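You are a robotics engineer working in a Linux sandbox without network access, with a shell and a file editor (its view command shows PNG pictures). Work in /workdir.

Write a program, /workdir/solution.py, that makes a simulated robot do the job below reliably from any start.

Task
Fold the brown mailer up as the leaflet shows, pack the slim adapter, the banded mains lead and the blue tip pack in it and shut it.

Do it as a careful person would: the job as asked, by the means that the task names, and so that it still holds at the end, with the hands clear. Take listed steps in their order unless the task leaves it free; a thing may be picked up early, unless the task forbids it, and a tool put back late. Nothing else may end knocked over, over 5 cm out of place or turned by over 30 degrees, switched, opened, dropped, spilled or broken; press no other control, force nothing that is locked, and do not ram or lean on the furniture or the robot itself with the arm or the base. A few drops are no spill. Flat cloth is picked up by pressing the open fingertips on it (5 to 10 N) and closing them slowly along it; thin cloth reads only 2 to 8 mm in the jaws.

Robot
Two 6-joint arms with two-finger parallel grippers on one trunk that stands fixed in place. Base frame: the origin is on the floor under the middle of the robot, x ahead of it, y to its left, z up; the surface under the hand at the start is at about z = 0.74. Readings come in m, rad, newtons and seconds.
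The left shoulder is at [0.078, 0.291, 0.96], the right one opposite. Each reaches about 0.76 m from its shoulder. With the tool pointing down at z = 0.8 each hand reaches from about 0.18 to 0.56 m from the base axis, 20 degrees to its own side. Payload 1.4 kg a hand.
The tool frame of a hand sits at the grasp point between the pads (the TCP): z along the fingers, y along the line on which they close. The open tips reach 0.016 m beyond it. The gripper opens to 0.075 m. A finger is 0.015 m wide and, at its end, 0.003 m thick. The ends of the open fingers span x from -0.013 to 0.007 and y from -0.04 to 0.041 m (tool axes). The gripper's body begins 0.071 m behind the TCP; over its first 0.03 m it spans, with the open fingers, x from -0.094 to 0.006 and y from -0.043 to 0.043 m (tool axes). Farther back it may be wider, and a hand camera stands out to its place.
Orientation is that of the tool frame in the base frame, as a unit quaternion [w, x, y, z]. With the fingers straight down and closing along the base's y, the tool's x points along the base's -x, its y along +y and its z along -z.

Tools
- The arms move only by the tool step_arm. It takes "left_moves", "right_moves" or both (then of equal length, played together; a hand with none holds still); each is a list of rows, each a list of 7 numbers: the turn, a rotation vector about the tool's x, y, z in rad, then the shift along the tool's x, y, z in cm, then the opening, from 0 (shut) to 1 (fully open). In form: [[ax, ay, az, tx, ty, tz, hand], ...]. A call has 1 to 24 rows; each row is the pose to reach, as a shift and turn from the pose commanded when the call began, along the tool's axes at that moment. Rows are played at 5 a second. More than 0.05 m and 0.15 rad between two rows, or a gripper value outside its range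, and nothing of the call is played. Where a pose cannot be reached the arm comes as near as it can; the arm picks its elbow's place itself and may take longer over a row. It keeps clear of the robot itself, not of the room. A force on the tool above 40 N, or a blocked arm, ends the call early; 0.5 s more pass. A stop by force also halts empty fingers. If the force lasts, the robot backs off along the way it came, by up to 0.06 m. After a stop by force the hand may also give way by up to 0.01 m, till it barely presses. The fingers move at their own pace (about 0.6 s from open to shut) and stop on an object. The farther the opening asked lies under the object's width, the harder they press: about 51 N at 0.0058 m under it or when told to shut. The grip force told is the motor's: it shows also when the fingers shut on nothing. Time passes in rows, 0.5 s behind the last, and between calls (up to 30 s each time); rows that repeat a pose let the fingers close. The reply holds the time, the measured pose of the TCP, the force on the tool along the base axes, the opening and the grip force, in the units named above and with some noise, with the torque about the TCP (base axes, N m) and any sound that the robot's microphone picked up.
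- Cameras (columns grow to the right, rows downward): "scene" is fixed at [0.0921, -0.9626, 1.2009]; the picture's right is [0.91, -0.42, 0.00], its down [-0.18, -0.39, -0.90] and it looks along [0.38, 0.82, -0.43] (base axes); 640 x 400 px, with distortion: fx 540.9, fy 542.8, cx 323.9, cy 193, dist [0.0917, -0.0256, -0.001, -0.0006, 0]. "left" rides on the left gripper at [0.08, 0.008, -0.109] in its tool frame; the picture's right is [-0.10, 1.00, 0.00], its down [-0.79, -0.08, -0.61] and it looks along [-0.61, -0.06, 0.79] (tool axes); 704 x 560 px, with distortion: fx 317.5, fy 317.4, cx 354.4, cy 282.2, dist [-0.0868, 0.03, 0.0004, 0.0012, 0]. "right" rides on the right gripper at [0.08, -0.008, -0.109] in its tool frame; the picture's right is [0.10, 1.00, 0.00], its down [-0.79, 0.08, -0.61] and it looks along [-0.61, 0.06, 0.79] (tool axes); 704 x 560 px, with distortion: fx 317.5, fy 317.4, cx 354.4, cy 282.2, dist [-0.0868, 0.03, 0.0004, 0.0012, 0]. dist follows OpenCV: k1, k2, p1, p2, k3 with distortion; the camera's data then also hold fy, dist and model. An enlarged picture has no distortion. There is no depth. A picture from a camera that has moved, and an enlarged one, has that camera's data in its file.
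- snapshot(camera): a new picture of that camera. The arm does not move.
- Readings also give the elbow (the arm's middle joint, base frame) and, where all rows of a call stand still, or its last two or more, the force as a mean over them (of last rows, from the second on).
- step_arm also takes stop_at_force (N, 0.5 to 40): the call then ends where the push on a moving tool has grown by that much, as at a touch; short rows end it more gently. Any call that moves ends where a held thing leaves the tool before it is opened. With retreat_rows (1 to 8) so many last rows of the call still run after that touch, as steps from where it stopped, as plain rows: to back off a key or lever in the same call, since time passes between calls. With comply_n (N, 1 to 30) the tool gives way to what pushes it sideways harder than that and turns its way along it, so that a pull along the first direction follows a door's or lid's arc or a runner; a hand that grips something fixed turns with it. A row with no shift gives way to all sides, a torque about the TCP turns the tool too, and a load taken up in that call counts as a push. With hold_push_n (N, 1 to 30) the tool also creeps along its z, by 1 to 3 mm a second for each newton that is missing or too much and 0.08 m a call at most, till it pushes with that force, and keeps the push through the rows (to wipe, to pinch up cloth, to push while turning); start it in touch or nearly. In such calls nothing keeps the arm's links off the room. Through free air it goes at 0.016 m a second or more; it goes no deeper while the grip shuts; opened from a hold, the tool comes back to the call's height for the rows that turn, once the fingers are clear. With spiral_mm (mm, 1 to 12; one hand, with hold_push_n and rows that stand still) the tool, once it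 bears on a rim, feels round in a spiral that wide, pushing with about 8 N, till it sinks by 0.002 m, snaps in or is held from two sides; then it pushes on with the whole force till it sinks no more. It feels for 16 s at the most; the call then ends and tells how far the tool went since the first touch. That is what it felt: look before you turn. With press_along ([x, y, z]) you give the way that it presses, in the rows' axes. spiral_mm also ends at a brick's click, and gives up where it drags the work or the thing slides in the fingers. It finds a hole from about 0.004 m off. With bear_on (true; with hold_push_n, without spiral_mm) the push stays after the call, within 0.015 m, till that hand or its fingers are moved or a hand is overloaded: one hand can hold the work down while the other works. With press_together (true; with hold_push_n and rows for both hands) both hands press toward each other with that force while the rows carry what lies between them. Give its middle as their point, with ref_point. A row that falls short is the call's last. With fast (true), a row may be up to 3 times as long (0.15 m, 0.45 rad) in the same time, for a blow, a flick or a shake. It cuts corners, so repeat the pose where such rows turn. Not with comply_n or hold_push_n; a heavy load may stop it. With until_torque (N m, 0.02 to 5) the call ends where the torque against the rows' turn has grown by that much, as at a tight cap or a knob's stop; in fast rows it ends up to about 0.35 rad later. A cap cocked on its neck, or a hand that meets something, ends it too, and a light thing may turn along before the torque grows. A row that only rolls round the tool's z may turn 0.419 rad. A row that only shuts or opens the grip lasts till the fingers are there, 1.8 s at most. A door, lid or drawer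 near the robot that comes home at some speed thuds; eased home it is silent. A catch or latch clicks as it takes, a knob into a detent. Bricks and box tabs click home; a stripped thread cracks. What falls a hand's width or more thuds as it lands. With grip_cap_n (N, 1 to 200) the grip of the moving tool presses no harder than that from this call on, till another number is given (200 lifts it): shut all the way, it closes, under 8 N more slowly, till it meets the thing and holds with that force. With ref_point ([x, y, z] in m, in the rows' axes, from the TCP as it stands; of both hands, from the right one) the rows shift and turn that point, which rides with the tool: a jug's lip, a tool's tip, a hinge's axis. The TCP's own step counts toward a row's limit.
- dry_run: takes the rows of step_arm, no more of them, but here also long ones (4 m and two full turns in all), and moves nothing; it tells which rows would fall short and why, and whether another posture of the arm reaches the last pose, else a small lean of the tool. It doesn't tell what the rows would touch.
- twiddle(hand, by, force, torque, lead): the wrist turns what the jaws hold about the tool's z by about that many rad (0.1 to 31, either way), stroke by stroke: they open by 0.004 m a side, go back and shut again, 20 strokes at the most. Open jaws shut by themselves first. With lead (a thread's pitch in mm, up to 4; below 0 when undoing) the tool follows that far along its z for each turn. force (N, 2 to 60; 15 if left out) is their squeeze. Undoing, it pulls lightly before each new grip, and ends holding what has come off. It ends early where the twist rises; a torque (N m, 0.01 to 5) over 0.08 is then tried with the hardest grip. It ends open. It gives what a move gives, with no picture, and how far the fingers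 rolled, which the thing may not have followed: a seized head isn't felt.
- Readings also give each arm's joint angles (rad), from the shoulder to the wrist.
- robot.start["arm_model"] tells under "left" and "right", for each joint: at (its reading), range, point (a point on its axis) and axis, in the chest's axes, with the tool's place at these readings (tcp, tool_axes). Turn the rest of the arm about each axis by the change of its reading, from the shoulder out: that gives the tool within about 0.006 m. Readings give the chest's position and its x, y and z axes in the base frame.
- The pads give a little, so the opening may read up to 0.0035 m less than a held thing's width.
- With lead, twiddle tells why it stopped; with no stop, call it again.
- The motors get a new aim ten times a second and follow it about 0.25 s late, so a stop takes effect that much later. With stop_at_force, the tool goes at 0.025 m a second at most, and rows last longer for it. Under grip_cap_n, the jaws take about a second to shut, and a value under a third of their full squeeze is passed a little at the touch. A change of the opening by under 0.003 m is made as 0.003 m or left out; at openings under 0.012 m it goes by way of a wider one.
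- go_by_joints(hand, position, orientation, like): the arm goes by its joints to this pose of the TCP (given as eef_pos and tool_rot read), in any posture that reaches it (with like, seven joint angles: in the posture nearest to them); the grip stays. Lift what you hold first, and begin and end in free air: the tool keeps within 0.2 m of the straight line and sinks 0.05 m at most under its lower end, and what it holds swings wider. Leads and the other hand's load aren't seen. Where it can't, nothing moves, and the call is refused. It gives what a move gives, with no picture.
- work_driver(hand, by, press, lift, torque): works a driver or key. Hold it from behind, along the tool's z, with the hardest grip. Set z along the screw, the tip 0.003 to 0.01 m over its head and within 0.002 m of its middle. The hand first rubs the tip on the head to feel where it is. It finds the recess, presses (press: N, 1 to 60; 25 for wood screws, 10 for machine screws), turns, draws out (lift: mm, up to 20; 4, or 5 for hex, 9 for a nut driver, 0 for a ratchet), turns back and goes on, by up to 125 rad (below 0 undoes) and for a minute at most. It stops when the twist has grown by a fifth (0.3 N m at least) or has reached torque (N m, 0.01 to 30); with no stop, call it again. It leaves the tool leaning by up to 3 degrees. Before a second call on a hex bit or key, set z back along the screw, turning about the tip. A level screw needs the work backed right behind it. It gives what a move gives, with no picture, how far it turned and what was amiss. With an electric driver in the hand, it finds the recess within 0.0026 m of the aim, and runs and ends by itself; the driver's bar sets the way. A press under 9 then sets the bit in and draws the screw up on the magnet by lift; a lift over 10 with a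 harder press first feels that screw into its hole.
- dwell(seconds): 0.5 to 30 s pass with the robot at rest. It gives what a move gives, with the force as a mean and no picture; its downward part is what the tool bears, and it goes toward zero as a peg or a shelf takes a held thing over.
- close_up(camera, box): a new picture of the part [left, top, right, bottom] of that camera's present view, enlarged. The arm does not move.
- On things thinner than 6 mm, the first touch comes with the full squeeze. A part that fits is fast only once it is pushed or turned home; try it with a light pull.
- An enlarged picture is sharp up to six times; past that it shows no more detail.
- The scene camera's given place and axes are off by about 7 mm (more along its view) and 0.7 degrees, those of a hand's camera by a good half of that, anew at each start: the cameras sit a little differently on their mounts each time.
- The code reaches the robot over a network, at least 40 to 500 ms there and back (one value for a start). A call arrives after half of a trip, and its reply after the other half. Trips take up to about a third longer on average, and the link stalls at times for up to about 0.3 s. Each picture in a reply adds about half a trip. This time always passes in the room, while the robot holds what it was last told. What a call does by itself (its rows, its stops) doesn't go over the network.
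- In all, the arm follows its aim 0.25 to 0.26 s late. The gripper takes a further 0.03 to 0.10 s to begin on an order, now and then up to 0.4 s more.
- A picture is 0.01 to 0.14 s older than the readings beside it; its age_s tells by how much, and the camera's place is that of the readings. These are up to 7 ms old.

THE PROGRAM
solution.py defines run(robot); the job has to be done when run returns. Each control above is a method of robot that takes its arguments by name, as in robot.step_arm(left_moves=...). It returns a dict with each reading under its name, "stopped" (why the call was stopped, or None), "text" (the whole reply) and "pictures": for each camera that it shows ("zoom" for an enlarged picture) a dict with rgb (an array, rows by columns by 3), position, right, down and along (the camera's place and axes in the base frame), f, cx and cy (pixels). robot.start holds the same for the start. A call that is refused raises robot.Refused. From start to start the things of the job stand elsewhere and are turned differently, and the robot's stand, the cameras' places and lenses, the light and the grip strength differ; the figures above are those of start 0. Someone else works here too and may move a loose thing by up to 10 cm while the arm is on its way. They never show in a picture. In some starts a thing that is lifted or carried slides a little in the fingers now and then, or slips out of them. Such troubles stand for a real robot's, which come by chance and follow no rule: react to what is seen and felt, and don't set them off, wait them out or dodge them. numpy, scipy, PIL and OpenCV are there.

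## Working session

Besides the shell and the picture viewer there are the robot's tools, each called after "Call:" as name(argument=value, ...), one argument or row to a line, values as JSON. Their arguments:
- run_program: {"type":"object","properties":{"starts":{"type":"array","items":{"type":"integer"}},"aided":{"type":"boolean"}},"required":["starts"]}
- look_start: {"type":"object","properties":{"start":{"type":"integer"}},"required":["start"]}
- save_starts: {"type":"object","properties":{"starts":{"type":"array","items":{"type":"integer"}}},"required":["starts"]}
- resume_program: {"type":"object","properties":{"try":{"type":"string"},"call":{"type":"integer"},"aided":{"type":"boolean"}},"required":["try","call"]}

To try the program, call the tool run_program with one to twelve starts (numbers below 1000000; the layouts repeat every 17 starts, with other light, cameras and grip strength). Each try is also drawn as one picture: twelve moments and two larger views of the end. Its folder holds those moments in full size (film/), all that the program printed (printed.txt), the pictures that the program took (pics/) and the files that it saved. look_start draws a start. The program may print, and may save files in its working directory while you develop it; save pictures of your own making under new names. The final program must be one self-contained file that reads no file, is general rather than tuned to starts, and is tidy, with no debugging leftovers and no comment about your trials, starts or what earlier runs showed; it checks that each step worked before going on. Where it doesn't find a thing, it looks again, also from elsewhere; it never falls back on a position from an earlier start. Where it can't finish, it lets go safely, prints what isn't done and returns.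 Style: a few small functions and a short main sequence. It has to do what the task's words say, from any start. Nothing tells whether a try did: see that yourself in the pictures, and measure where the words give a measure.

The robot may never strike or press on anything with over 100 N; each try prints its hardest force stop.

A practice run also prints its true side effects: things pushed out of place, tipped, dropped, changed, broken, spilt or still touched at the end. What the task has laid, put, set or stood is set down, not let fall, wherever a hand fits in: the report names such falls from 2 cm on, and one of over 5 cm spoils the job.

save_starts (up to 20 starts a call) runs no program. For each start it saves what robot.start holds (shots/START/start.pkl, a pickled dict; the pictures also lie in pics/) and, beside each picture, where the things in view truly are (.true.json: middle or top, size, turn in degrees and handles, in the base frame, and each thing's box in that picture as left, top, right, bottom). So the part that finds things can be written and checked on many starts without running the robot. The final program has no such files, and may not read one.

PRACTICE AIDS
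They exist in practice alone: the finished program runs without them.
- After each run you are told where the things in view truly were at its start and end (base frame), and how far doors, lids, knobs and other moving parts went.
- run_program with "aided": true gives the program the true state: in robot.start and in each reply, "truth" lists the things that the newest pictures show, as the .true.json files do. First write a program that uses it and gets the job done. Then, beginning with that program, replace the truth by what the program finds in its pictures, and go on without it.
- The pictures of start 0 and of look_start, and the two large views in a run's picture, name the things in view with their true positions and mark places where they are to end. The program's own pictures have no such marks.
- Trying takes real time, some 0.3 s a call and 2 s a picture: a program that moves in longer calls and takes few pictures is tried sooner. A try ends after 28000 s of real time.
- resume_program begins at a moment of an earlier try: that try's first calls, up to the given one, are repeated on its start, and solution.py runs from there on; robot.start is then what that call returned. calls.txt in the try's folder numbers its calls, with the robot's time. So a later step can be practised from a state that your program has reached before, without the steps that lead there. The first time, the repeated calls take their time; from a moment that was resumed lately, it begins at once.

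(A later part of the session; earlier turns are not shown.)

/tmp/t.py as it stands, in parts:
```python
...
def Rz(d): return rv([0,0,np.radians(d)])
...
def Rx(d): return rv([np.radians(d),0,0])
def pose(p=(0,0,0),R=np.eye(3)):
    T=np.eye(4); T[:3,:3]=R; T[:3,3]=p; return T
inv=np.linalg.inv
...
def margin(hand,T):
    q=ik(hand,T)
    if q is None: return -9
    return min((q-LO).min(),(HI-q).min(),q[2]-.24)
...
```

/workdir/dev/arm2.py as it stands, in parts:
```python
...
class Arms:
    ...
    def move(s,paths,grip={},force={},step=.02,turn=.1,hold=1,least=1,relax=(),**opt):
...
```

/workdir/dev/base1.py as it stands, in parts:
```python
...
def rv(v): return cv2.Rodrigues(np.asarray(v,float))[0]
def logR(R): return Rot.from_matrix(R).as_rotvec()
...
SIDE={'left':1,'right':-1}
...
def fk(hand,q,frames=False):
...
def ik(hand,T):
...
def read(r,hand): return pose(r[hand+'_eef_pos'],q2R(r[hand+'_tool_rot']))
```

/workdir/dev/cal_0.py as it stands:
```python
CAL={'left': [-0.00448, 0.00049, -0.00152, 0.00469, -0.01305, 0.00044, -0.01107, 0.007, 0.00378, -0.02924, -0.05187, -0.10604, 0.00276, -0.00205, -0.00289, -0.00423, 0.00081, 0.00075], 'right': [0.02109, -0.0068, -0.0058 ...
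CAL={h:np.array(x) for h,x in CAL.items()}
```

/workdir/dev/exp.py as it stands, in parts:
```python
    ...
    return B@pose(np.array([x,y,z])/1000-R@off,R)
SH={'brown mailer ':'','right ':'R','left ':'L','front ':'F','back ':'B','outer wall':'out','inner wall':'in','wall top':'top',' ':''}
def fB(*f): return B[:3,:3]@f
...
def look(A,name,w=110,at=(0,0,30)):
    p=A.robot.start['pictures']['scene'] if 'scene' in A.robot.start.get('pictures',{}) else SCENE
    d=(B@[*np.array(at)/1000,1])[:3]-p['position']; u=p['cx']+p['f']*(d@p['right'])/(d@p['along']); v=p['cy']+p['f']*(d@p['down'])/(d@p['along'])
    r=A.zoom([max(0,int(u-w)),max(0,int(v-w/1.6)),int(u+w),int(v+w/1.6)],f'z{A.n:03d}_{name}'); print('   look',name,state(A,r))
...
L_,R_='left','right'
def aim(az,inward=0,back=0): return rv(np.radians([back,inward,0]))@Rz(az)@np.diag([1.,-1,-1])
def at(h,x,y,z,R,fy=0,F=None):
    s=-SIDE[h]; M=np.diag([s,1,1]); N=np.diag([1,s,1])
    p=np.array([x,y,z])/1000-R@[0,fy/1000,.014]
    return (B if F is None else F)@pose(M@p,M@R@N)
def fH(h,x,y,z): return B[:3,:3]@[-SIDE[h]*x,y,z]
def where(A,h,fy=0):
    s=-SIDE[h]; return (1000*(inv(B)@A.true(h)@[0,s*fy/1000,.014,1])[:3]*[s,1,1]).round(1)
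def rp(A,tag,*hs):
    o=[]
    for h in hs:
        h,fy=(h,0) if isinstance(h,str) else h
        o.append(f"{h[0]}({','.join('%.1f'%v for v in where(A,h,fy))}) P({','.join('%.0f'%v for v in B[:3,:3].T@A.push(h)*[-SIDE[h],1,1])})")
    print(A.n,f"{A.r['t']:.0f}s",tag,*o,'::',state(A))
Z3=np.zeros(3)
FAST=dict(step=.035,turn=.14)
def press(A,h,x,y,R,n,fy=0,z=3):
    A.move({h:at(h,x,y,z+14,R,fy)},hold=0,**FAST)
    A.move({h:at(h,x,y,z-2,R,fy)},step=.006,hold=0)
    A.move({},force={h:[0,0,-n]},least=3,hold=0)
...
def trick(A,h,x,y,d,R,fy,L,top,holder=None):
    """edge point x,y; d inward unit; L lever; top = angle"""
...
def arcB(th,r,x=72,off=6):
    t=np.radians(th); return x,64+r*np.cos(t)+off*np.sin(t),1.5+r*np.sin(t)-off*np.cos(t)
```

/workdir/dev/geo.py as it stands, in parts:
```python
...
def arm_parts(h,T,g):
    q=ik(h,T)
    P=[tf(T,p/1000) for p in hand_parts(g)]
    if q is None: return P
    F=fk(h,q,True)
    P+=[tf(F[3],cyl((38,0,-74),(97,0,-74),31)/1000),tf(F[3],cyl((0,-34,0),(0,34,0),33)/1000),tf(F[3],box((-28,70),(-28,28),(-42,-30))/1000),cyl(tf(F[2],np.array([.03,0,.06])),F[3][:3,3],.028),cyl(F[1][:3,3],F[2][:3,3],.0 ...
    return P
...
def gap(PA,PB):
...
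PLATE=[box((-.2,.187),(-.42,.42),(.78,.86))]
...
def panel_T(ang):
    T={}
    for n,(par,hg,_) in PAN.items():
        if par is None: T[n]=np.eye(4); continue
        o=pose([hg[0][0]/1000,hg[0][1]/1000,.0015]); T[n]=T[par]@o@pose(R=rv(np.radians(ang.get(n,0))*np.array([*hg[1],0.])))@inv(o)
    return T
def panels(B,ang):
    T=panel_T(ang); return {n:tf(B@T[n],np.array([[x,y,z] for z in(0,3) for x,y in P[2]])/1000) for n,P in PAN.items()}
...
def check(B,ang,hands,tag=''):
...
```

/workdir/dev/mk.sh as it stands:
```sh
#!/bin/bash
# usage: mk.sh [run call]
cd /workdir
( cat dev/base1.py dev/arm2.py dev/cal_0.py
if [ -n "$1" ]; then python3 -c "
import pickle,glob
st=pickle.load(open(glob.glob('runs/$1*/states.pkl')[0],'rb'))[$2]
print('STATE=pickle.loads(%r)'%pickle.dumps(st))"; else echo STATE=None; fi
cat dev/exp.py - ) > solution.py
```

View /workdir/pics/a.png

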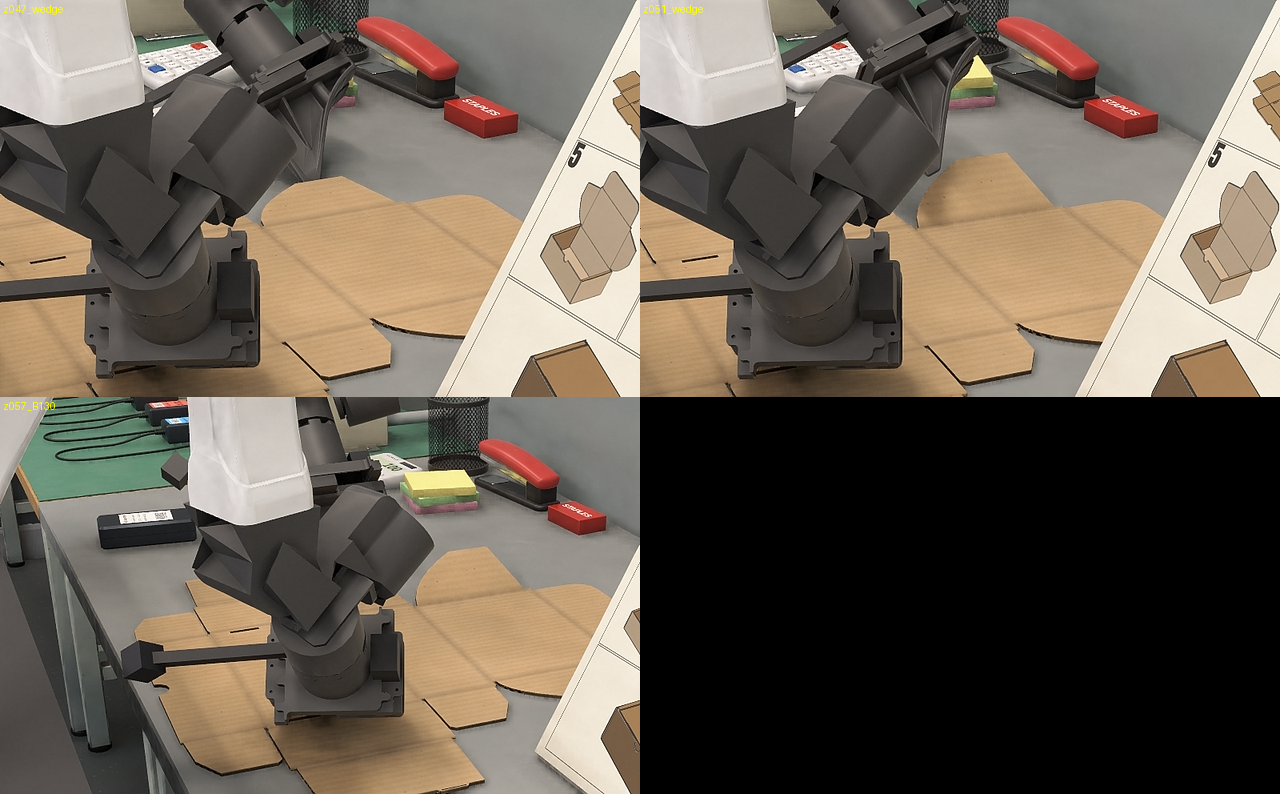

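```bash
cd /workdir; sed -i "s/'wall top':'top',/'wall top':'top','lid wing':'wing',' wall':'','wall':'',/" dev/exp.py; dev/mk.sh 026 52 <<'EOF'
def main(A):
    h=L_; o=aim(-95,20,20)
    A.move({h:[at(h,70,200,70,o),at(h,120,207,60,o)]},**FAST); A.move({h:[at(h,130,207,25,o),at(h,138,207,0,o)]},step=.008); rp(A,'flat',h)
    A.move({h:at(h,130,207,60,o)}); rp(A,'up',h)
    o=aim(-95,50,20); A.move({h:[at(h,180,207,60,o),at(h,175,207,12,o)]},**FAST); A.move({h:at(h,120,207,7,o)},step=.008); rp(A,'under',h)
    for p in [(118,203,30),(115,195,55),(110,180,80),(95,160,90),(80,140,85)]:
        A.move({h:at(h,*p,o)},step=.01); rp(A,'up',h)
    look(A,'up',at=(-50,150,60),w=130)
    for th,r,o in [(60,70,aim(-95,50,10)),(90,55,aim(-90,50,0)),(110,52,aim(-90,48,0)),(130,52,aim(-90,45,0))]:
        A.move({L_:at(L_,*arcB(th,r),o)},step=.012); rp(A,f'B{th}',L_,R_)
    look(A,'B130',at=(0,0,60),w=140)
EOF
```

```text
(no output)
```

Call:
resume_program(
  try="026_start0",
  call=52,
  aided=true,
)

```text
start 0: the program ran to its end; ended at 132 s after 16 calls; force stops 0; side effects: sample box is still touched; picture: runs/027_start0/film.png
truly, at the start (base frame, m): brown mailer middle [0.366, -0.027, 0.741], turned -78.0 degrees; slim adapter middle [0.411, 0.278, 0.753], turned -7.0 degrees; brown mailer inside top [0.37, -0.026, 0.743], turned -78.0 degrees; banded mains lead middle [0.544, 0.354, 0.749], turned -165.0 degrees; blue tip pack middle [0.369, -0.336, 0.749], turned -59.0 degrees; brown mailer right front ear middle [0.299, -0.173, 0.741], turned to -0.0 degrees (shut 90.0, open 0.0); brown mailer right outer wall middle [0.395, -0.161, 0.741], turned to 0.0 degrees (shut 90.0, open 0.0); brown mailer front wall middle [0.27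, -0.047, 0.741], turned to 0.0 degrees (shut 90.0, open 0.0); brown mailer left inner wall middle [0.321, 0.18, 0.741], turned to 0.0 degrees (shut 90.0, open 0.0); brown mailer left wall top middle [0.328, 0.144, 0.741], turned to 0.0 degrees (shut 90.0, open 0.0); brown mailer right wall top middle [0.403, -0.197, 0.741], turned to 0.0 degrees (shut 90.0, open 0.0); brown mailer left outer wall middle [0.336, 0.108, 0.741], turned to 0.0 degrees (shut 90.0, open 0.0); brown mailer left front ear middle [0.244, 0.079, 0.741], turned to -0.0 degrees (shut 90.0, open 0.0); brown mailer right inner wall middle [0.411, -0.233, 0.741], turned to 0.0 degrees (shut 90.0, open 0.0); brown mailer right back ear middle [0.488, -0.132, 0.741], turned to 0.0 degrees (shut 90.0, open 0.0); brown mailer left back ear middle [0.433, 0.12, 0.741], turned to 0.0 degrees (shut 90.0, open 0.0)
truly, at the end (base frame, m): brown mailer middle [0.393, -0.004, 0.741], turned -92.0 degrees; slim adapter middle [0.338, 0.4, 0.753], turned -7.0 degrees; brown mailer inside top [0.397, -0.005, 0.743], turned -92.0 degrees; banded mains lead middle [0.544, 0.354, 0.749], turned -165.0 degrees; blue tip pack middle [0.369, -0.336, 0.749], turned -59.0 degrees; brown mailer right outer wall middle [0.388, -0.142, 0.742], turned to 0.0 degrees (shut 90.0, open 0.0); brown mailer right front ear middle [0.292, -0.13, 0.742], turned to 0.1 degrees (shut 90.0, open 0.0); brown mailer left outer wall middle [0.398, 0.133, 0.742], turned to 0.2 degrees (shut 90.0, open 0.0); brown mailer left back ear middle [0.494, 0.121, 0.742], turned to 0.1 degrees (shut 90.0, open 0.0); brown mailer front wall middle [0.296, -0.001, 0.742], turned to 0.1 degrees (shut 90.0, open 0.0); brown mailer right wall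 top middle [0.387, -0.179, 0.742], turned to 0.6 degrees (shut 90.0, open 0.0); brown mailer left wall top middle [0.399, 0.17, 0.742], turned to 0.4 degrees (shut 90.0, open 0.0); brown mailer back wall middle [0.491, -0.008, 0.742], turned to 0.0 degrees (shut 90.0, open 0.0); brown mailer right inner wall middle [0.386, -0.216, 0.742], turned to -0.0 degrees (shut 90.0, open 0.0); brown mailer left inner wall middle [0.401, 0.207, 0.742], turned to -0.0 degrees (shut 90.0, open 0.0); brown mailer right back ear middle [0.485, -0.136, 0.742], turned to 0.2 degrees (shut 90.0, open 0.0)
truly, parts that move: brown mailer right front ear turns from 90 (shut) to 0 (open) degrees: -0 at the start, -0 to 0.1 on the way, 0.1 at the end; brown mailer right outer wall turns from 90 (shut) to 0 (open) degrees: 0 at the start, 0 to 0 on the way, 0 at the end; brown mailer front wall turns from 90 (shut) to 0 (open) degrees: 0 at the start, 0 to 0.1 on the way, 0.1 at the end; brown mailer left inner wall turns from 90 (shut) to 0 (open) degrees: 0 at the start, 0 to 0 on the way, -0 at the end; brown mailer left wall top turns from 90 (shut) to 0 (open) degrees: 0 at the start, 0 to 0.5 on the way, 0.4 at the end; brown mailer right wall top turns from 90 (shut) to 0 (open) degrees: 0 at the start, 0 to 0.6 on the way, 0.6 at the end; brown mailer left outer wall turns from 90 (shut) to 0 (open) degrees: 0 at the start, 0 to 0.2 on the way, 0.2 at the end; brown mailer left front ear turns from 90 (shut) to 0 (open) degrees: -0 at the start, -0 to -0 on the way, -0 at the end
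   B [0.393, -0.004, 0.741] -91.9
54 107s flat l(132.4,207.1,6.5) P(1,1,-1) :: box 0,0,1 y-92 t0 | Lwing 1 | Rtop 1
55 109s up l(130.8,207.2,60.5) P(-0,-0,-1) :: box 0,0,1 y-92 t0 | Lwing 16 | Rtop 1
57 114s under l(125.1,206.9,4.9) P(-2,1,-1) :: box 0,0,1 y-92 t0 | Lwing 28 | Rtop 1
58 116s up l(122.8,201.9,22.2) P(-1,-1,-0) :: box 0,0,1 y-92 t0 | Lwing 39 | Rtop 1 | B 1
59 118s up l(120.1,193.5,44.2) P(-1,0,0) :: box 0,0,1 y-92 t0 | Lwing 48 | Rtop 1 | lid 2 | B 5
60 120s up l(114.2,181.4,75.3) P(-1,0,1) :: box 0,0,1 y-92 t0 | Lwing 25 | Rtop 1
61 121s up l(96.4,159.3,86.7) P(-1,1,0) :: box 0,0,1 y-92 t0 | Lwing 25 | Rtop 1
62 123s up l(80.8,138.9,82.0) P(-1,1,-0) :: box 0,0,1 y-92 t0 | Lwing 25 | Rtop 1
   look up box 0,0,1 y-92 t0 | Lwing 25 | Rtop 1
64 126s B60 l(72.9,106.2,59.1) P(-0,-1,0) r(68.4,-39.0,-4.0) P(2,0,-17) :: box 0,0,1 y-92 t0 | Rtop 1 | Lwing 25
65 128s B90 l(72.6,72.0,56.3) P(0,-1,0) r(68.4,-39.0,-4.0) P(2,0,-17) :: box 0,0,1 y-92 t0 | Rtop 1 | Lwing 25
66 129s B110 l(71.5,51.4,52.3) P(-1,1,-1) r(68.4,-39.1,-4.0) P(2,0,-17) :: box 0,0,1 y-92 t0 | Rtop 1
67 131s B130 l(71.5,33.8,44.7) P(-1,1,-1) r(68.4,-39.1,-4.0) P(2,0,-17) :: box 0,0,1 y-92 t0 | Rtop 1
   look B130 box 0,0,1 y-92 t0 | Rtop 1
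```

```bash
cd /workdir/dev; cat > t2.py <<'EOF'
from geo import *
B=pose([.385,.02,.74],Rz(-90))
L=lambda *a,**k:at(B,'left',*a,**k); R=lambda *a,**k:at(B,'right',*a,**k)
hold=(R(72,-35,3,aim(-115,42,22)),0)
for psi in (0,15,30):
  print(psi)
  for th,lid,w in [(0,0,38),(20,0,30),(40,0,10),(60,0,-15),(75,0,-15),(90,0,-15),(90,-40,-15),(90,-70,0)]:
    an={'B':th,'lid':lid,'Lwing':w}; T=panel_T({'B':th,'lid':lid,'Rwing':w})['Rwing']
    p=(T@[.107,.197,.0015,1])[:3]*1000
    o=T[:3,:3]@Rz(-psi)@aim(-90,90,0)
    check(B,an,{'left':(L(*p,o),.05),'right':hold},f'{th},{lid},{w}')
EOF
python3 t2.py | cut -c1-150
```

```text
0
0,0,38 l: m-9.00 Lwing:0/f-0; r: m0.58 base:0/f-0; arms 280 f--f+
20,0,30 l: m0.50 Lwing:0/f-0; r: m0.58 base:0/f-0; arms 276 f--f+
40,0,10 l: m0.13(j5) Lwing:0/f+0; r: m0.58 base:0/f-0; arms 270 f--f+
60,0,-15 l: m-9.00 low cam 1 Lwing:0/f-0; r: m0.58 base:0/f-0; arms 261 f--f+
75,0,-15 l: m-9.00 low cam 17 Lwing:0/f-0; r: m0.58 base:0/f-0; arms 249 f--f+
90,0,-15 l: m-1.08(j6) Lwing:0/f+0; r: m0.58 base:0/f-0; arms 237 f--f+
90,-40,-15 l: m-9.00 low cam 6 Lwing:0/f+0; r: m0.58 base:0/f-0; arms 247 f+-f+
90,-70,0 l: m-9.00 Lwing:0/f+0; r: m0.58 base:0/f-0; arms 247 f+-f+
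15
0,0,38 l: m0.70 Lwing:0/f+1; r: m0.58 base:0/f-0; arms 269 cam-f+
20,0,30 l: m0.57 Lwing:0/f-1; r: m0.58 base:0/f-0; arms 266 cam-f+
40,0,10 l: m0.12(j4) low cam 7 Lin:4/cam Lwing:0/f-1; r: m0.58 base:0/f-0; arms 270 f--f+
60,0,-15 l: m-9.00 low cam -24 Lwing:0/f-1; r: m0.58 base:0/f-0; arms 260 f--f+
75,0,-15 l: m-9.00 low cam -14 Lwing:0/f-1; r: m0.58 base:0/f-0; arms 248 f--f+
90,0,-15 l: m-1.56(j4) low cam -2 Lwing:0/f+1; r: m0.58 base:0/f-0; arms 236 f--f+
90,-40,-15 l: m-2.16(j4) low j4 -23 Lin:0/cam Lwing:0/f+1; r: m0.58 base:0/f-0; arms 246 f+-f+
90,-70,0 l: m-0.24(j4) Lwing:0/f+1; r: m0.58 base:0/f-0; arms 246 f+-f+
30
0,0,38 l: m0.84 low body 20 Lwing:0/f-1; r: m0.58 base:0/f-0; arms 230 cam-f+
20,0,30 l: m0.58 low cam 18 Lwing:0/f-1; r: m0.58 base:0/f-0; arms 228 cam-f+
40,0,10 l: m-0.34(j4) low cam -14 Lout:0/cam Ltop:0/cam Lin:0/cam Lwing:0/f-1; r: m0.58 base:0/f-0; arms 238 cam-f+
60,0,-15 l: m-0.85(j4) low j4 -60 Lout:6/cam Lwing:0/f+1; r: m0.58 base:0/f-0; arms 252 cam-f+
75,0,-15 l: m-2.09(j4) low j4 -39 Lout:6/cam Lwing:0/f-1; r: m0.58 base:0/f-0; arms 248 f--f+
90,0,-15 l: m-1.79(j4) low cam -27 Lout:6/cam Lwing:0/f+1; r: m0.58 base:0/f-0; arms 235 f--f+
90,-40,-15 l: m-1.01(j4) low j4 -57 Lout:0/cam Ltop:0/cam Lin:0/cam Lwing:0/f+1; r: m0.58 base:0/f-0; arms 235 cam-f+
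90,-70,0 l: m-0.40(j4) low j4 15 Lwing:0/f-1; r: m0.58 base:0/f-0; arms 232 cam-f+
```

```bash
cd /workdir/dev; cat >> geo.py <<'EOF'
def tilt(B,th):
    o=pose([0,.064,.0015]); return B@o@pose(R=Rx(-th))@inv(o)
def clear(B,ang,h,T,g,other=None,touch=(),cut=.03):
    """smallest clearance in mm (cut off), name"""
    m=margin(h,T)
    if m<.2: return -50+m,'joint'
    A=arm_parts(h,T,g); out=[(cut,'-'),((m-.2)*.1,'joint')]
    out+=[(min(p[:,2].min() for i,p in enumerate(A) if i not in(0,5))-.74,'table'),(gap(A[:-1],PLATE)[0]-.005,'plate')]
    for n,P in panels(B,ang).items():
        if min(out)[0]<-.001: break
        parts=[p for i,p in enumerate(A[:17]) if not(n in touch and i in(0,5))]
        parts=[p for p in parts if np.linalg.norm(np.maximum(0,np.maximum(p.min(0)-P.max(0),P.min(0)-p.max(0))))<min(out)[0]+.001]
        if parts: out.append((gap(parts,[P])[0],n))
    if other is not None and min(out)[0]>0: out.append((gap(A,other)[0]-.015,'arm'))
    c,n=min(out); return round(c*1000,1),n
def search(B,ang,h,p,g=0,other=None,touch=(),azs=range(-165,70,15),ins=range(-15,76,15),backs=range(-30,61,15),fy=0,top=5,F=None):
    res=[]
    for az in azs:
        for i in ins:
            for b in backs:
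                res.append((*clear(B,ang,h,at(B if F is None else F,h,*p,aim(az,i,b),fy),g,other,touch),az,i,b))
    res.sort(reverse=True); print(p,ang,res[:top])
def arcB(th,r,x=72,off=6):
    t=np.radians(th); return x,round(64+r*np.cos(t)+off*np.sin(t)),round(1.5+r*np.sin(t)-off*np.cos(t))
EOF
cat > t2.py <<'EOF'
from geo import *
B=pose([.385,.02,.74],Rz(-90))
for th,r in [(20,80),(25,75),(35,70),(50,62)]:
    for x in (85,):
        search(B,{'B':th,'lid':-3,'F':15},'left',arcB(th,r,x,12),touch=('B','lid'),ins=range(20,76,10),backs=range(-45,46,15))
EOF
time python3 t2.py
```

```text
(85, 143, 18) {'B': 20, 'lid': -3, 'F': 15} [(0, 'Lwing', 45, 50, 30), (0, 'Lwing', 45, 40, 30), (0, 'Lwing', 30, 60, 15), (0, 'Lwing', 30, 50, 30), (0, 'Lwing', 30, 50, 15)]
(85, 137, 22) {'B': 25, 'lid': -3, 'F': 15} [(0, 'Lwing', 45, 40, 30), (0, 'Lwing', 30, 60, 15), (0, 'Lwing', 30, 60, 0), (0, 'Lwing', 30, 50, 15), (0, 'Lwing', 30, 50, 0)]
(85, 128, 32) {'B': 35, 'lid': -3, 'F': 15} [(np.float64(0.8), 'Lwing', -15, 20, 45), (np.float64(0.6), 'Lwing', -30, 20, 45), (np.float64(0.4), 'Lwing', 0, 30, 45), (np.float64(0.3), 'Lwing', 0, 20, 45), (np.float64(0.3), 'Lwing', -45, 20, 45)]
(85, 113, 41) {'B': 50, 'lid': -3, 'F': 15} [(np.float64(2.9), 'LB', 15, 20, 45), (np.float64(2.8), 'LB', 0, 20, 45), (np.float64(1.9), 'LB', -15, 20, 45), (np.float64(1.9), 'LB', -45, 20, 45), (np.float64(1.8), 'LB', 30, 20, 45)]
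real	0m26.320s
user	0m24.944s
sys	0m0.147s
```

```bash
cd /workdir/dev; cat > t2.py <<'EOF'
from geo import *
np.set_printoptions(legacy='1.25')
import sys
for x0,y0,yaw in eval(sys.argv[1]):
  B=pose([x0,y0,.74],Rz(yaw)); print(x0,y0,yaw)
  for th,r in [(25,75),(35,70),(50,62),(70,55)]:
    search(B,{'B':th,'lid':-3,'F':15},'left',arcB(th,r,85,12),touch=('B','lid'),azs=range(-180,91,15),ins=range(30,81,10),backs=range(-75,16,15),top=3)
EOF
(python3 t2.py "[(.35,.03,-90)]" > a.txt &  python3 t2.py "[(.36,.04,-60)]" > b.txt; wait; cat a.txt b.txt)
```

```text
0.35 0.03 -90
(85, 137, 22) {'B': 25, 'lid': -3, 'F': 15} [(0, 'Lwing', 30, 60, 15), (0, 'Lwing', 30, 50, 15), (0, 'Lwing', 30, 50, 0)]
(85, 128, 32) {'B': 35, 'lid': -3, 'F': 15} [(0, 'Lwing', 30, 60, 0), (0, 'Lwing', 30, 50, 15), (0, 'Lwing', 30, 50, 0)]
(85, 113, 41) {'B': 50, 'lid': -3, 'F': 15} [(0, 'Lwing', 30, 50, 0), (0, 'Lwing', 30, 40, 0), (0, 'Lwing', 30, 30, 15)]
(85, 94, 49) {'B': 70, 'lid': -3, 'F': 15} [(4.1, 'LB', -105, 60, -15), (3.0, 'LB', -120, 60, -15), (2.4, 'Lwing', -105, 50, -15)]
0.36 0.04 -60
(85, 137, 22) {'B': 25, 'lid': -3, 'F': 15} [(0, 'Lwing', 60, 60, 0), (0, 'Lwing', 60, 50, 15), (0, 'Lwing', 60, 50, 0)]
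(85, 128, 32) {'B': 35, 'lid': -3, 'F': 15} [(0, 'Lwing', 60, 50, 0), (0, 'Lwing', 60, 40, 15), (0, 'Lwing', 60, 40, 0)]
(85, 113, 41) {'B': 50, 'lid': -3, 'F': 15} [(0.7, 'joint', -60, 80, -15), (0.3, 'joint', -120, 30, -45), (0.2, 'joint', -75, 80, -15)]
(85, 94, 49) {'B': 70, 'lid': -3, 'F': 15} [(10.0, 'Lwing', -75, 40, -45), (9.9, 'LB', -60, 50, -45), (9.6, 'joint', -45, 40, -45)]
```

```bash
cd /workdir/dev; cat > t2.py <<'EOF'
from geo import *
np.set_printoptions(legacy='1.25')
B=pose([.385,.02,.74],Rz(-90))
L=lambda *a,**k:at(B,'left',*a,**k); R=lambda *a,**k:at(B,'right',*a,**k)
hold=(L(50,40,3,aim(-20,25,0)),0)
check(B,{},{'right':(R(55,-136,0,aim(0,10,12),fy=37.5),1),'left':hold},'Ftrick')
for th,y,z,g in [(15,-128,2,1),(45,-108,30,1),(90,-66,42,1),(130,-32,36,.6),(165,-15,14,.2)]:
    check(B,{'F':th},{'right':(R(55,y,z,aim(0,20,12),fy=37.5*g),g),'left':hold},f'F{th}')
print('F ears')
hold=(L(50,40,3,aim(-20,25,0)),0)
o=aim(0,25,0)
for e,x,y,g in [(0,135,-72,1),(45,128,-42,1),(90,103,-25,1),(130,72,-25,1),(170,65,-56,.1)]:
    check(B,{'F':87,'RF':e},{'right':(R(x,y,35,o,fy=-37.5*g),g),'left':hold},f'e{e}')
    check(B,{'F':87,'RF':90,'LF':e},{'left':(L(x,y,35,o,fy=-37.5*g),g),'right':(R(50,40,3,aim(-20,25,0)),0)},f'   e{e}')
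print('B ears')
an={'F':87,'RF':92,'LF':92}
for hd,ho,n in(('right','left','RB'),('left','right','LB')):
  hold=(at(B,ho,60,98,3,aim(-45,25,10)),0)
  check(B,an,{hd:(at(B,hd,164,92,0,aim(-90,12,10),fy=-37.5),1),ho:hold},'trick')
  for e,x,z in [(15,158,2),(60,130,30),(90,103,38),(140,65,30),(175,58,7)]:
    check(B,{**an,n:e,**({'RB':92} if n=='LB' else {})},{hd:(at(B,hd,x,95,z,aim(-90,35,15)),0),ho:hold},f'e{e}')
print('raise')
an.update(RB=92,LB=92)
for th,b in [(0,10),(30,25),(60,40),(84,45),(84,52)]:
    T=panel_T({'B':th,'RB':90})['RB']; p=(T@[.138,.092,.0015,1])[:3]*1000
    check(B,{**an,'B':th},{'left':(L(*p,aim(-90,0,b)),.05),'right':(R(50,-20,3,aim(0,25,0)),0)},f'B{th} {p.round()}')
EOF
python3 t2.py | cut -c1-170
```

```text
Ftrick r: m0.90 F:5/f+0; l: m1.05 base:1/f+0; arms 87 body-f-
F15 r: m0.75 F:4/f+0; l: m1.05 base:1/f+0; arms 88 body-f-
F45 r: m0.84 F:2/f+0; l: m1.05 base:1/f+0; arms 73 body-f-
F90 r: m0.99 F:1/f+0; l: m1.05 base:1/f+0; arms 36 body-f-
F130 r: m1.05 F:0/f+0; l: m1.05 base:1/f+0; arms 22 body-body
F165 r: m1.04 F:0/f+0; l: m1.05 base:1/f+0; arms 15 body-body
F ears
e0 r: m0.61 RF:0/f-0; l: m1.05 base:1/f+0; arms 123 body-f-
   e0 l: m0.54 LF:0/f+0; r: m1.03 base:1/f-0; arms 123 f+-body
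e45 r: m0.74 RF:0/f-0; l: m1.05 base:1/f+0; arms 96 body-f-
   e45 l: m0.67 LF:0/f+0; r: m1.03 base:1/f-0; arms 96 f+-body
e90 r: m0.86 RF:0/f-0; l: m1.05 base:1/f+0; arms 67 body-f-
   e90 l: m0.78 LF:0/f+0; r: m1.03 base:1/f-0; arms 67 f+-body
e130 r: m0.93 RF:0/f-0; l: m1.05 base:1/f+0; arms 54 body-f-
   e130 l: m0.84 LF:0/f+0; r: m1.03 base:1/f-0; arms 54 f+-body
e170 r: m0.96 F:0/f+0 RF:0/f+0; l: m1.05 base:1/f+0; arms 52 body-body
   e170 l: m0.86 F:0/f-0 LF:0/f-0; r: m1.03 base:1/f-0; arms 52 body-body
B ears
trick r: m0.98 RB:3/f-0; l: m1.13 B:0/f+0; arms 100 body-f+
e15 r: m0.98 RB:3/f+0; l: m1.13 B:0/f+0; arms 185 body-body
e60 r: m1.00 RB:6/f+0; l: m1.13 B:0/f+0; arms 155 body-body
e90 r: m1.03 RB:0/f+0; l: m1.13 B:0/f+0; arms 129 body-body
e140 r: m1.07 RB:0/f+0; l: m1.13 B:0/f+0; arms 91 body-body
e175 r: m1.07 B:3/f-0 RB:0/f+0; l: m1.13 B:0/f+0; arms 85 body-body
trick l: m1.00 LB:3/f+0; r: m1.11 B:0/f-0; arms 100 f--body
e15 l: m0.95 LB:3/f-0; r: m1.11 B:0/f-0 RB:0/f-2; arms 185 body-body
e60 l: m0.97 LB:6/f-0; r: m1.11 B:0/f-0 RB:0/f-2; arms 155 body-body
e90 l: m0.99 LB:0/f-0; r: m1.11 B:0/f-0 RB:0/f-2; arms 129 body-body
e140 l: m1.03 LB:0/f+0; r: m1.11 B:0/f-0 RB:0/f-2; arms 91 body-body
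e175 l: m1.03 B:3/f+0 LB:0/f+0; r: m1.11 B:0/f-0 RB:0/f-2; arms 85 body-body
raise
B0 [100.  92.  40.] l: m0.75 LB:0/f-0; r: m1.14 base:2/f-0; arms 75 body-body
B30 [100.  69.  48.] l: m1.20 LB:0/f-0; r: m1.14 base:2/f-0; arms 58 body-body
B60 [100.  45.  45.] l: m0.82 LB:0/f-0; r: m1.14 base:2/f-0; arms 49 body-f-
B84 [100.  29.  33.] l: m0.68 LF:4/f-1 LB:0/f-0; r: m1.14 base:2/f-0; arms 49 body-f+
B84 [100.  29.  33.] l: m0.58 LF:0/f-1 LB:0/f-0; r: m1.14 base:2/f-0; arms 49 body-f+
```

```bash
cd /workdir; dev/mk.sh 025 27 <<'EOF'
def main(A):
    h=R_; oh=aim(-20,25,0); o=aim(0,10,12)
    A.move({L_:at(L_,55,42,50,oh),h:at(h,55,-138,50,o,37.5)},grip={L_:0,h:1},**FAST)
    press(A,L_,55,42,oh,14); rp(A,'hold',L_)
    trick(A,h,55,-132,(0,1),o,37.5,68,36,L_)
    o=aim(0,20,12); P=lambda y,z,g=1:at(h,58,y,z,o,37.5*g)
    A.move({h:[P(-140,30),P(-139,5)]},step=.012); rp(A,'down',(h,37.5))
    A.move({h:P(-126,6)},step=.008); rp(A,'in',(h,37.5))
    pol=lambda t,r:(-64-r*np.cos(np.radians(t))-1.5*np.sin(np.radians(t)),1.5+r*np.sin(np.radians(t))-1.5*np.cos(np.radians(t)))
    for t,r in [(25,56),(45,52),(70,49),(90,48),(120,48)]:
        A.move({h:P(*pol(t,r))},step=.012); rp(A,f'F{t}',(h,37.5))
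    A.move({h:P(*pol(140,50),0)},grip={h:0},step=.012); rp(A,'F140',h)
    A.move({h:P(*pol(168,50),0)},force={h:[0,0,-6]},step=.01); rp(A,'F168',h)
    A.move({h:[P(*pol(t,52),0) for t in(150,120,90,70)]},force={h:Z3}); A.move({h:P(-90,90,0)}); rp(A,'off',h); look(A,'F')
    o=aim(0,25,0); P=lambda x,y,z,g=1:at(h,x,y,z,o,-37.5*g)
    A.move({h:[P(135,-82,95),P(135,-80,32)]},grip={h:1},**FAST); rp(A,'ear',(h,-37.5))
    for x,y in [(135,-58),(127,-40),(103,-27),(72,-27)]:
        A.move({h:P(x,y,32)},step=.012); rp(A,'ear',(h,-37.5))
    look(A,'ear')
    A.move({h:P(66,-45,32,.3)},grip={h:.3},hold=2); rp(A,'ear',h)
    A.move({h:P(66,-61,32,0)},grip={h:0},hold=3); rp(A,'pinch',h); print(A.r['right_gripper_width'])
    A.move({h:P(66,-30,32,1)},grip={h:1},hold=2); A.move({h:P(66,-30,95,1)}); rp(A,'off',h); look(A,'ear')
EOF
```

```text
(no output)
```

Call:
resume_program(
  try="025_start0",
  call=27,
  aided=true,
)

```text
start 0: the program ran to its end; ended at 114 s after 34 calls; force stops 0; side effects: sample box is still touched; picture: runs/028_start0/film.png
truly, at the start (base frame, m): brown mailer middle [0.366, -0.027, 0.741], turned -78.0 degrees; slim adapter middle [0.411, 0.278, 0.753], turned -7.0 degrees; brown mailer inside top [0.37, -0.026, 0.743], turned -78.0 degrees; banded mains lead middle [0.544, 0.354, 0.749], turned -165.0 degrees; blue tip pack middle [0.369, -0.336, 0.749], turned -59.0 degrees; brown mailer right front ear middle [0.299, -0.173, 0.741], turned to -0.0 degrees (shut 90.0, open 0.0); brown mailer right outer wall middle [0.395, -0.161, 0.741], turned to 0.0 degrees (shut 90.0, open 0.0); brown mailer front wall middle [0.27, -0.047, 0.741], turned to 0.0 degrees (shut 90.0, open 0.0); brown mailer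 left inner wall middle [0.321, 0.18, 0.741], turned to 0.0 degrees (shut 90.0, open 0.0); brown mailer left wall top middle [0.328, 0.144, 0.741], turned to 0.0 degrees (shut 90.0, open 0.0); brown mailer right wall top middle [0.403, -0.197, 0.741], turned to 0.0 degrees (shut 90.0, open 0.0); brown mailer left outer wall middle [0.336, 0.108, 0.741], turned to 0.0 degrees (shut 90.0, open 0.0); brown mailer left front ear middle [0.244, 0.079, 0.741], turned to -0.0 degrees (shut 90.0, open 0.0); brown mailer right inner wall middle [0.411, -0.233, 0.741], turned to 0.0 degrees (shut 90.0, open 0.0); brown mailer right back ear middle [0.488, -0.132, 0.741], turned to 0.0 degrees (shut 90.0, open 0.0); brown mailer left back ear middle [0.433, 0.12, 0.741], turned to 0.0 degrees (shut 90.0, open 0.0)
truly, at the end (base frame, m): brown mailer middle [0.389, -0.003, 0.741], turned -88.0 degrees; slim adapter middle [0.338, 0.4, 0.753], turned -7.0 degrees; brown mailer inside top [0.393, -0.003, 0.743], turned -88.0 degrees; blue tip pack middle [0.369, -0.336, 0.749], turned -59.0 degrees; brown mailer left outer wall middle [0.385, 0.134, 0.742], turned to 0.0 degrees (shut 90.0, open 0.0); brown mailer back wall middle [0.487, -0.001, 0.741], turned to 0.0 degrees (shut 90.0, open 0.0); brown mailer left back ear middle [0.482, 0.128, 0.742], turned to 0.1 degrees (shut 90.0, open 0.0); brown mailer left wall top middle [0.384, 0.172, 0.742], turned to 0.4 degrees (shut 90.0, open 0.0); brown mailer right front ear middle [0.296, -0.135, 0.742], turned to 0.0 degrees (shut 90.0, open 0.0); brown mailer front wall middle [0.291, -0.006, 0.742], turned to 0.1 degrees (shut 90.0, open 0.0); brown mailer right outer wall middle [0.393, -0.141, 0.742], turned to 0.1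 degrees (shut 90.0, open 0.0); brown mailer left front ear middle [0.289, 0.123, 0.742], turned to 0.1 degrees (shut 90.0, open 0.0); brown mailer left inner wall middle [0.383, 0.208, 0.742], turned to -0.0 degrees (shut 90.0, open 0.0); brown mailer left lid wing middle [0.581, 0.12, 0.742], turned to 0.0 degrees (shut 90.0, open 0.0); brown mailer right wall top middle [0.394, -0.178, 0.742], turned to 0.6 degrees (shut 90.0, open 0.0); brown mailer lid middle [0.583, 0.002, 0.742], turned to -0.0 degrees (shut 90.0, open 0.0)
truly, parts that move: brown mailer right front ear turns from 90 (shut) to 0 (open) degrees: -0 at the start, -0 to 0.1 on the way, 0 at the end; brown mailer right outer wall turns from 90 (shut) to 0 (open) degrees: 0 at the start, 0 to 0.1 on the way, 0.1 at the end; brown mailer front wall turns from 90 (shut) to 0 (open) degrees: 0 at the start, 0 to 0.1 on the way, 0.1 at the end; brown mailer left inner wall turns from 90 (shut) to 0 (open) degrees: 0 at the start, 0 to 0 on the way, -0 at the end; brown mailer left wall top turns from 90 (shut) to 0 (open) degrees: 0 at the start, 0 to 0.5 on the way, 0.4 at the end; brown mailer right wall top turns from 90 (shut) to 0 (open) degrees: 0 at the start, 0 to 0.6 on the way, 0.6 at the end; brown mailer left outer wall turns from 90 (shut) to 0 (open) degrees: 0 at the start, 0 to 0.1 on the way, 0 at the end; brown mailer left front ear turns from 90 (shut) to 0 (open) degrees: -0 at the start, -0 to 0.1 on the way, 0.1 at the end
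   B [0.387, -0.002, 0.742] -89.0
31 64s hold l(55.8,39.3,3.2) P(-1,1,-17) :: box 0,0,1 y-89 t0 | Ltop 0
33 67s land r(56.1,-137.1,-0.3) P(-1,3,-6) :: box 0,0,1 y-89 t0 | Ltop 0 | Rtop 1
34 69s push r(60.1,-124.4,1.1) P(-1,9,-5) :: box 1,2,1 y-89 t0 | Ltop 0 | Rtop 1
36 73s lift r(38.1,-95.9,34.1) P(1,1,1) :: box 1,2,1 y-88 t0 | Ltop 0 | Rtop 1
37 75s lift r(38.2,-84.5,53.1) P(1,-0,1) :: box 1,2,1 y-88 t0 | Ltop 0 | Rtop 1
38 77s free r(48.1,-131.6,43.7) P(0,-0,-3) :: box 1,2,1 y-88 t0 | Ltop 0
39 79s down r(62.1,-141.8,0.5) P(-2,2,-5) :: box 1,2,1 y-88 t0 | Ltop 0 | Rtop 1
40 81s in r(61.5,-133.7,2.6) P(-0,1,0) :: box 1,2,1 y-88 t0 | Rtop 1
41 82s F25 r(51.1,-112.0,28.5) P(1,-1,2) :: box 1,2,1 y-88 t0 | Rtop 1
42 84s F45 r(54.5,-97.8,40.6) P(1,-1,3) :: box 1,2,1 y-88 t0 | Rtop 1
43 85s F70 r(57.6,-82.6,44.2) P(0,0,-1) :: box 1,2,1 y-88 t0 | Rtop 1
44 87s F90 r(57.0,-64.5,47.4) P(0,0,-1) :: box 1,2,1 y-88 t0 | Rtop 1
45 88s F120 r(57.9,-40.3,40.9) P(-0,-0,-1) :: box 1,2,1 y-88 t0 | Rtop 1
46 90s F140 r(58.1,-27.1,31.0) P(1,-1,3) :: box 1,2,1 y-88 t0 | Rtop 1
47 92s F168 r(69.7,-35.6,2.0) P(-1,3,-9) :: box 1,2,1 y-88 t0 | Rtop 1
49 96s off r(55.0,-86.0,94.0) P(2,-2,5) :: box 1,2,1 y-88 t0
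   look F box 1,2,1 y-88 t0
51 99s ear r(139.6,-86.1,25.8) P(-0,0,1) :: box 1,2,1 y-88 t0 | Rtop 1
52 100s ear r(134.8,-56.5,29.5) P(1,-1,3) :: box 1,2,1 y-88 t0 | Rtop 1
53 102s ear r(126.9,-39.2,28.8) P(1,-1,3) :: box 1,2,1 y-88 t0 | Rtop 1
54 104s ear r(101.1,-26.3,29.2) P(1,-1,3) :: box 1,2,1 y-88 t0 | Rtop 1
55 105s ear r(70.4,-26.4,29.0) P(-0,0,-1) :: box 1,2,1 y-88 t0 | Rtop 1
   look ear box 1,2,1 y-88 t0 | Rtop 1
57 108s ear r(64.8,-55.5,29.2) P(1,-1,2) :: box 1,2,1 y-88 t0 | Rtop 1
58 109s pinch r(64.2,-59.0,33.2) P(-0,0,-1) :: box 1,2,1 y-88 t0 | Rtop 1
0.0
60 113s off r(63.3,-64.4,98.1) P(2,-1,3) :: box 1,2,1 y-88 t0 | Rtop 1
   look ear box 1,2,1 y-88 t0 | Rtop 1
```

```bash
cd /workdir; dev/mk.sh 028 31 <<'EOF'
def ang(A,n='front wall'):
    return next((t['now'] for t in A.r['truth'] if t['name']=='brown mailer '+n),None)
def main(A):
    h=R_; hold=A.force[L_].copy(); fy=37.5
    for az,i,b,n0,n1,dn in [(0,10,12,10,6,0),(0,0,12,10,6,0),(0,0,5,10,6,0),(0,0,12,7,7,0),(0,0,12,7,4,0),(0,0,18,7,7,0),(0,10,5,7,7,0)]:
        o=aim(az,i,b); P=lambda s,z:at(h,55,-132+s,z,o,fy); F=lambda n,z:fH(h,0,n,z)
        A.move({h:P(-5,20)},force={h:Z3,L_:hold},grip={h:1},**FAST); A.move({h:P(-5,-2)},step=.006)
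        A.move({h:P(0,-2)},force={h:F(n0,-3),L_:hold-F(5,0)},relax=[h],least=4); out=[where(A,h,fy)[1:]]
        A.move({},force={h:F(n1,dn)},least=2,hold=0); out+=[where(A,h,fy)[1:],ang(A)]
        for z in (2,6,10):
            A.move({h:P(0,z)},step=.002,hold=0); w=where(A,h,fy); out+=[w[1:],ang(A)]
            if w[1]>-115: break
        print(A.n,(az,i,b,n0,n1),*out)
EOF
```

```text
(no output)
```

Call:
resume_program(
  try="028_start0",
  call=31,
  aided=true,
)

```text
start 0: the program ran to its end; ended at 140 s after 47 calls; force stops 0; side effects: sample box is still touched; picture: runs/029_start0/film.png
truly, at the start (base frame, m): brown mailer middle [0.366, -0.027, 0.741], turned -78.0 degrees; slim adapter middle [0.411, 0.278, 0.753], turned -7.0 degrees; brown mailer inside top [0.37, -0.026, 0.743], turned -78.0 degrees; banded mains lead middle [0.544, 0.354, 0.749], turned -165.0 degrees; blue tip pack middle [0.369, -0.336, 0.749], turned -59.0 degrees; brown mailer right front ear middle [0.299, -0.173, 0.741], turned to -0.0 degrees (shut 90.0, open 0.0); brown mailer right outer wall middle [0.395, -0.161, 0.741], turned to 0.0 degrees (shut 90.0, open 0.0); brown mailer front wall middle [0.27, -0.047, 0.741], turned to 0.0 degrees (shut 90.0, open 0.0); brown mailer left inner wall middle [0.321, 0.18, 0.741], turned to 0.0 degrees (shut 90.0, open 0.0); brown mailer left wall top middle [0.328, 0.144, 0.741], turned to 0.0 degrees (shut 90.0, open 0.0); brown mailer right wall top middle [0.403, -0.197, 0.741], turned to 0.0 degrees (shut 90.0, open 0.0); brown mailer left outer wall middle [0.336, 0.108, 0.741], turned to 0.0 degrees (shut 90.0, open 0.0); brown mailer left front ear middle [0.244, 0.079, 0.741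], turned to -0.0 degrees (shut 90.0, open 0.0); brown mailer right inner wall middle [0.411, -0.233, 0.741], turned to 0.0 degrees (shut 90.0, open 0.0); brown mailer right back ear middle [0.488, -0.132, 0.741], turned to 0.0 degrees (shut 90.0, open 0.0); brown mailer left back ear middle [0.433, 0.12, 0.741], turned to 0.0 degrees (shut 90.0, open 0.0)
truly, at the end (base frame, m): brown mailer middle [0.392, -0.005, 0.741], turned -87.0 degrees; slim adapter middle [0.338, 0.4, 0.753], turned -7.0 degrees; brown mailer inside top [0.396, -0.005, 0.743], turned -87.0 degrees; banded mains lead middle [0.544, 0.354, 0.749], turned -165.0 degrees; blue tip pack middle [0.369, -0.336, 0.749], turned -59.0 degrees; brown mailer front wall middle [0.294, -0.01, 0.742], turned to -0.0 degrees (shut 90.0, open 0.0); brown mailer left outer wall middle [0.384, 0.132, 0.741], turned to 0.0 degrees (shut 90.0, open 0.0); brown mailer back wall middle [0.49, 0.001, 0.741], turned to 0.0 degrees (shut 90.0, open 0.0); brown mailer left back ear middle [0.481, 0.129, 0.742], turned to 0.1 degrees (shut 90.0, open 0.0); brown mailer right front ear middle [0.302, -0.139, 0.742], turned to 0.0 degrees (shut 90.0, open 0.0); brown mailer left wall top middle [0.382, 0.17, 0.742], turned to 0.4 degrees (shut 90.0, open 0.0); brown mailer right outer wall middle [0.399, -0.142, 0.742], turned to 0.2 degrees (shut 90.0, open 0.0); brown mailer left front ear middle [0.288, 0.118, 0.742], turned to 0.1 degrees (shut 90.0, open 0.0); brown mailer left inner wall middle [0.38, 0.207, 0.742], turned to -0.0 degrees (shut 90.0, open 0.0); brown mailer right wall top middle [0.401, -0.179, 0.742], turned to 0.5 degrees (shut 90.0, open 0.0); brown mailer left lid wing middle [0.58, 0.123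, 0.742], turned to 0.0 degrees (shut 90.0, open 0.0)
truly, parts that move: brown mailer right front ear turns from 90 (shut) to 0 (open) degrees: -0 at the start, -0 to 0.1 on the way, 0 at the end; brown mailer right outer wall turns from 90 (shut) to 0 (open) degrees: 0 at the start, 0 to 0.2 on the way, 0.2 at the end; brown mailer front wall turns from 90 (shut) to 0 (open) degrees: 0 at the start, 0 to 5.9 on the way, -0 at the end; brown mailer left inner wall turns from 90 (shut) to 0 (open) degrees: 0 at the start, 0 to 0 on the way, -0 at the end; brown mailer left wall top turns from 90 (shut) to 0 (open) degrees: 0 at the start, 0 to 0.5 on the way, 0.4 at the end; brown mailer right wall top turns from 90 (shut) to 0 (open) degrees: 0 at the start, 0 to 0.6 on the way, 0.5 at the end; brown mailer left outer wall turns from 90 (shut) to 0 (open) degrees: 0 at the start, 0 to 0.1 on the way, 0 at the end; brown mailer left front ear turns from 90 (shut) to 0 (open) degrees: -0 at the start, -0 to 0.1 on the way, 0.1 at the end
   B [0.387, -0.002, 0.741] -89.4
38 (0, 10, 12, 10, 6) [-124.5    1.1] [-125.2    1.1] -0.0 [-124.6    3.3] 0.9 [-124.3    4.8] 1.9 [-124.2    8. ] 4.4
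45 (0, 0, 12, 10, 6) [-123.5    0.4] [-124.4    0.6] 0.7 [-123.6    3.4] 2.3 [-123.5    5.4] 3.9 [-123.3    8.1] 5.9
52 (0, 0, 5, 10, 6) [-122.9   -0.2] [-124.    -0.1] 0.3 [-123.1    2.1] 1.2 [-123.2    4.2] 2.7 [-123.     7.1] 5.1
59 (0, 0, 12, 7, 7) [-123.4    0.7] [-122.8    1.1] 0.0 [-121.7    3. ] 0.8 [-121.5    5.6] 2.8 [-101.7   20.2] 0.8
66 (0, 0, 12, 7, 4) [-127.5    0.1] [-123.6    0.2] 0.8 [-122.9    2.6] 1.7 [-122.7    5.6] 4.3 [-120.5   12.3] 0.3
72 (0, 0, 18, 7, 7) [-123.2    1.4] [-122.5    2. ] 0.4 [-121.7    4.1] 0.4 [-103.5   15.5] -0.0
78 (0, 10, 5, 7, 7) [-124.2    0.1] [-121.2    0.7] -0.0 [-119.9    2.1] -0.0 [-93.6  17.6] -0.0
```

```bash
cd /workdir; cat dev/base1.py > solution.py; cat >> solution.py <<'EOF'
def lerp(A,B,t):
    return pose(A[:3,3]+t*(B[:3,3]-A[:3,3]),A[:3,:3]@rv(t*logR(A[:3,:3].T@B[:3,:3])))
def run(robot):
    r=robot.start; cmd={h:read(r,h) for h in SIDE}; rng=np.random.default_rng(1); data=[]
    def go(T,n=None):
        nonlocal r
        N=n or max(int(np.ceil(max(np.linalg.norm((inv(cmd[h])@T[h])[:3,3])/.035,np.linalg.norm(logR((inv(cmd[h])@T[h])[:3,:3]))/.13))) for h in SIDE)
        k={}
        for h in SIDE:
            D=[inv(cmd[h])@lerp(cmd[h],T[h],min(1,(i+1)/N)) for i in range(N+1)]
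            k[h+'_moves']=[[*map(float,logR(d[:3,:3])),*map(float,100*d[:3,3]),1.] for d in D]
        r=robot.step_arm(**k)
        if r['stopped'] or 'out of reach' in r['text']: print(r['text'])
        cmd.update(T)
    for i in range(12):
        T={}
        for h,s in SIDE.items():
            while True:
                R=Rz(-90)@rv(np.radians([rng.uniform(-5,30),-s*rng.uniform(0,30),0]))@Rz(-90+(-s)*rng.uniform(-10,90))@np.diag([1.,-1,-1])
                T[h]=pose([rng.uniform(.26,.52),s*rng.uniform(.13,.22),rng.uniform(.81,.86)],R)
                if margin(h,T[h])>.35 and (T[h]@[.1,0,-.12,1])[0]>.2: break
        go(T); q0={h:ik(h,T[h]) for h in SIDE}
        d=rng.choice([-1,1],6)*np.array([.03,.05,.04,.05,.05,.05])
        for sg in(-1,1,-1):
            prev={h:ik(h,read(r,h)) for h in SIDE}
            go({h:fk(h,q0[h]+sg*d) for h in SIDE},4)
            for h in SIDE: data.append((h,ik(h,cmd[h]),ik(h,read(r,h)),prev[h],r[h+'_contact_force']))
    pickle.dump(data,open('fr.pkl','wb'))
EOF
```

```text
(no output)
```

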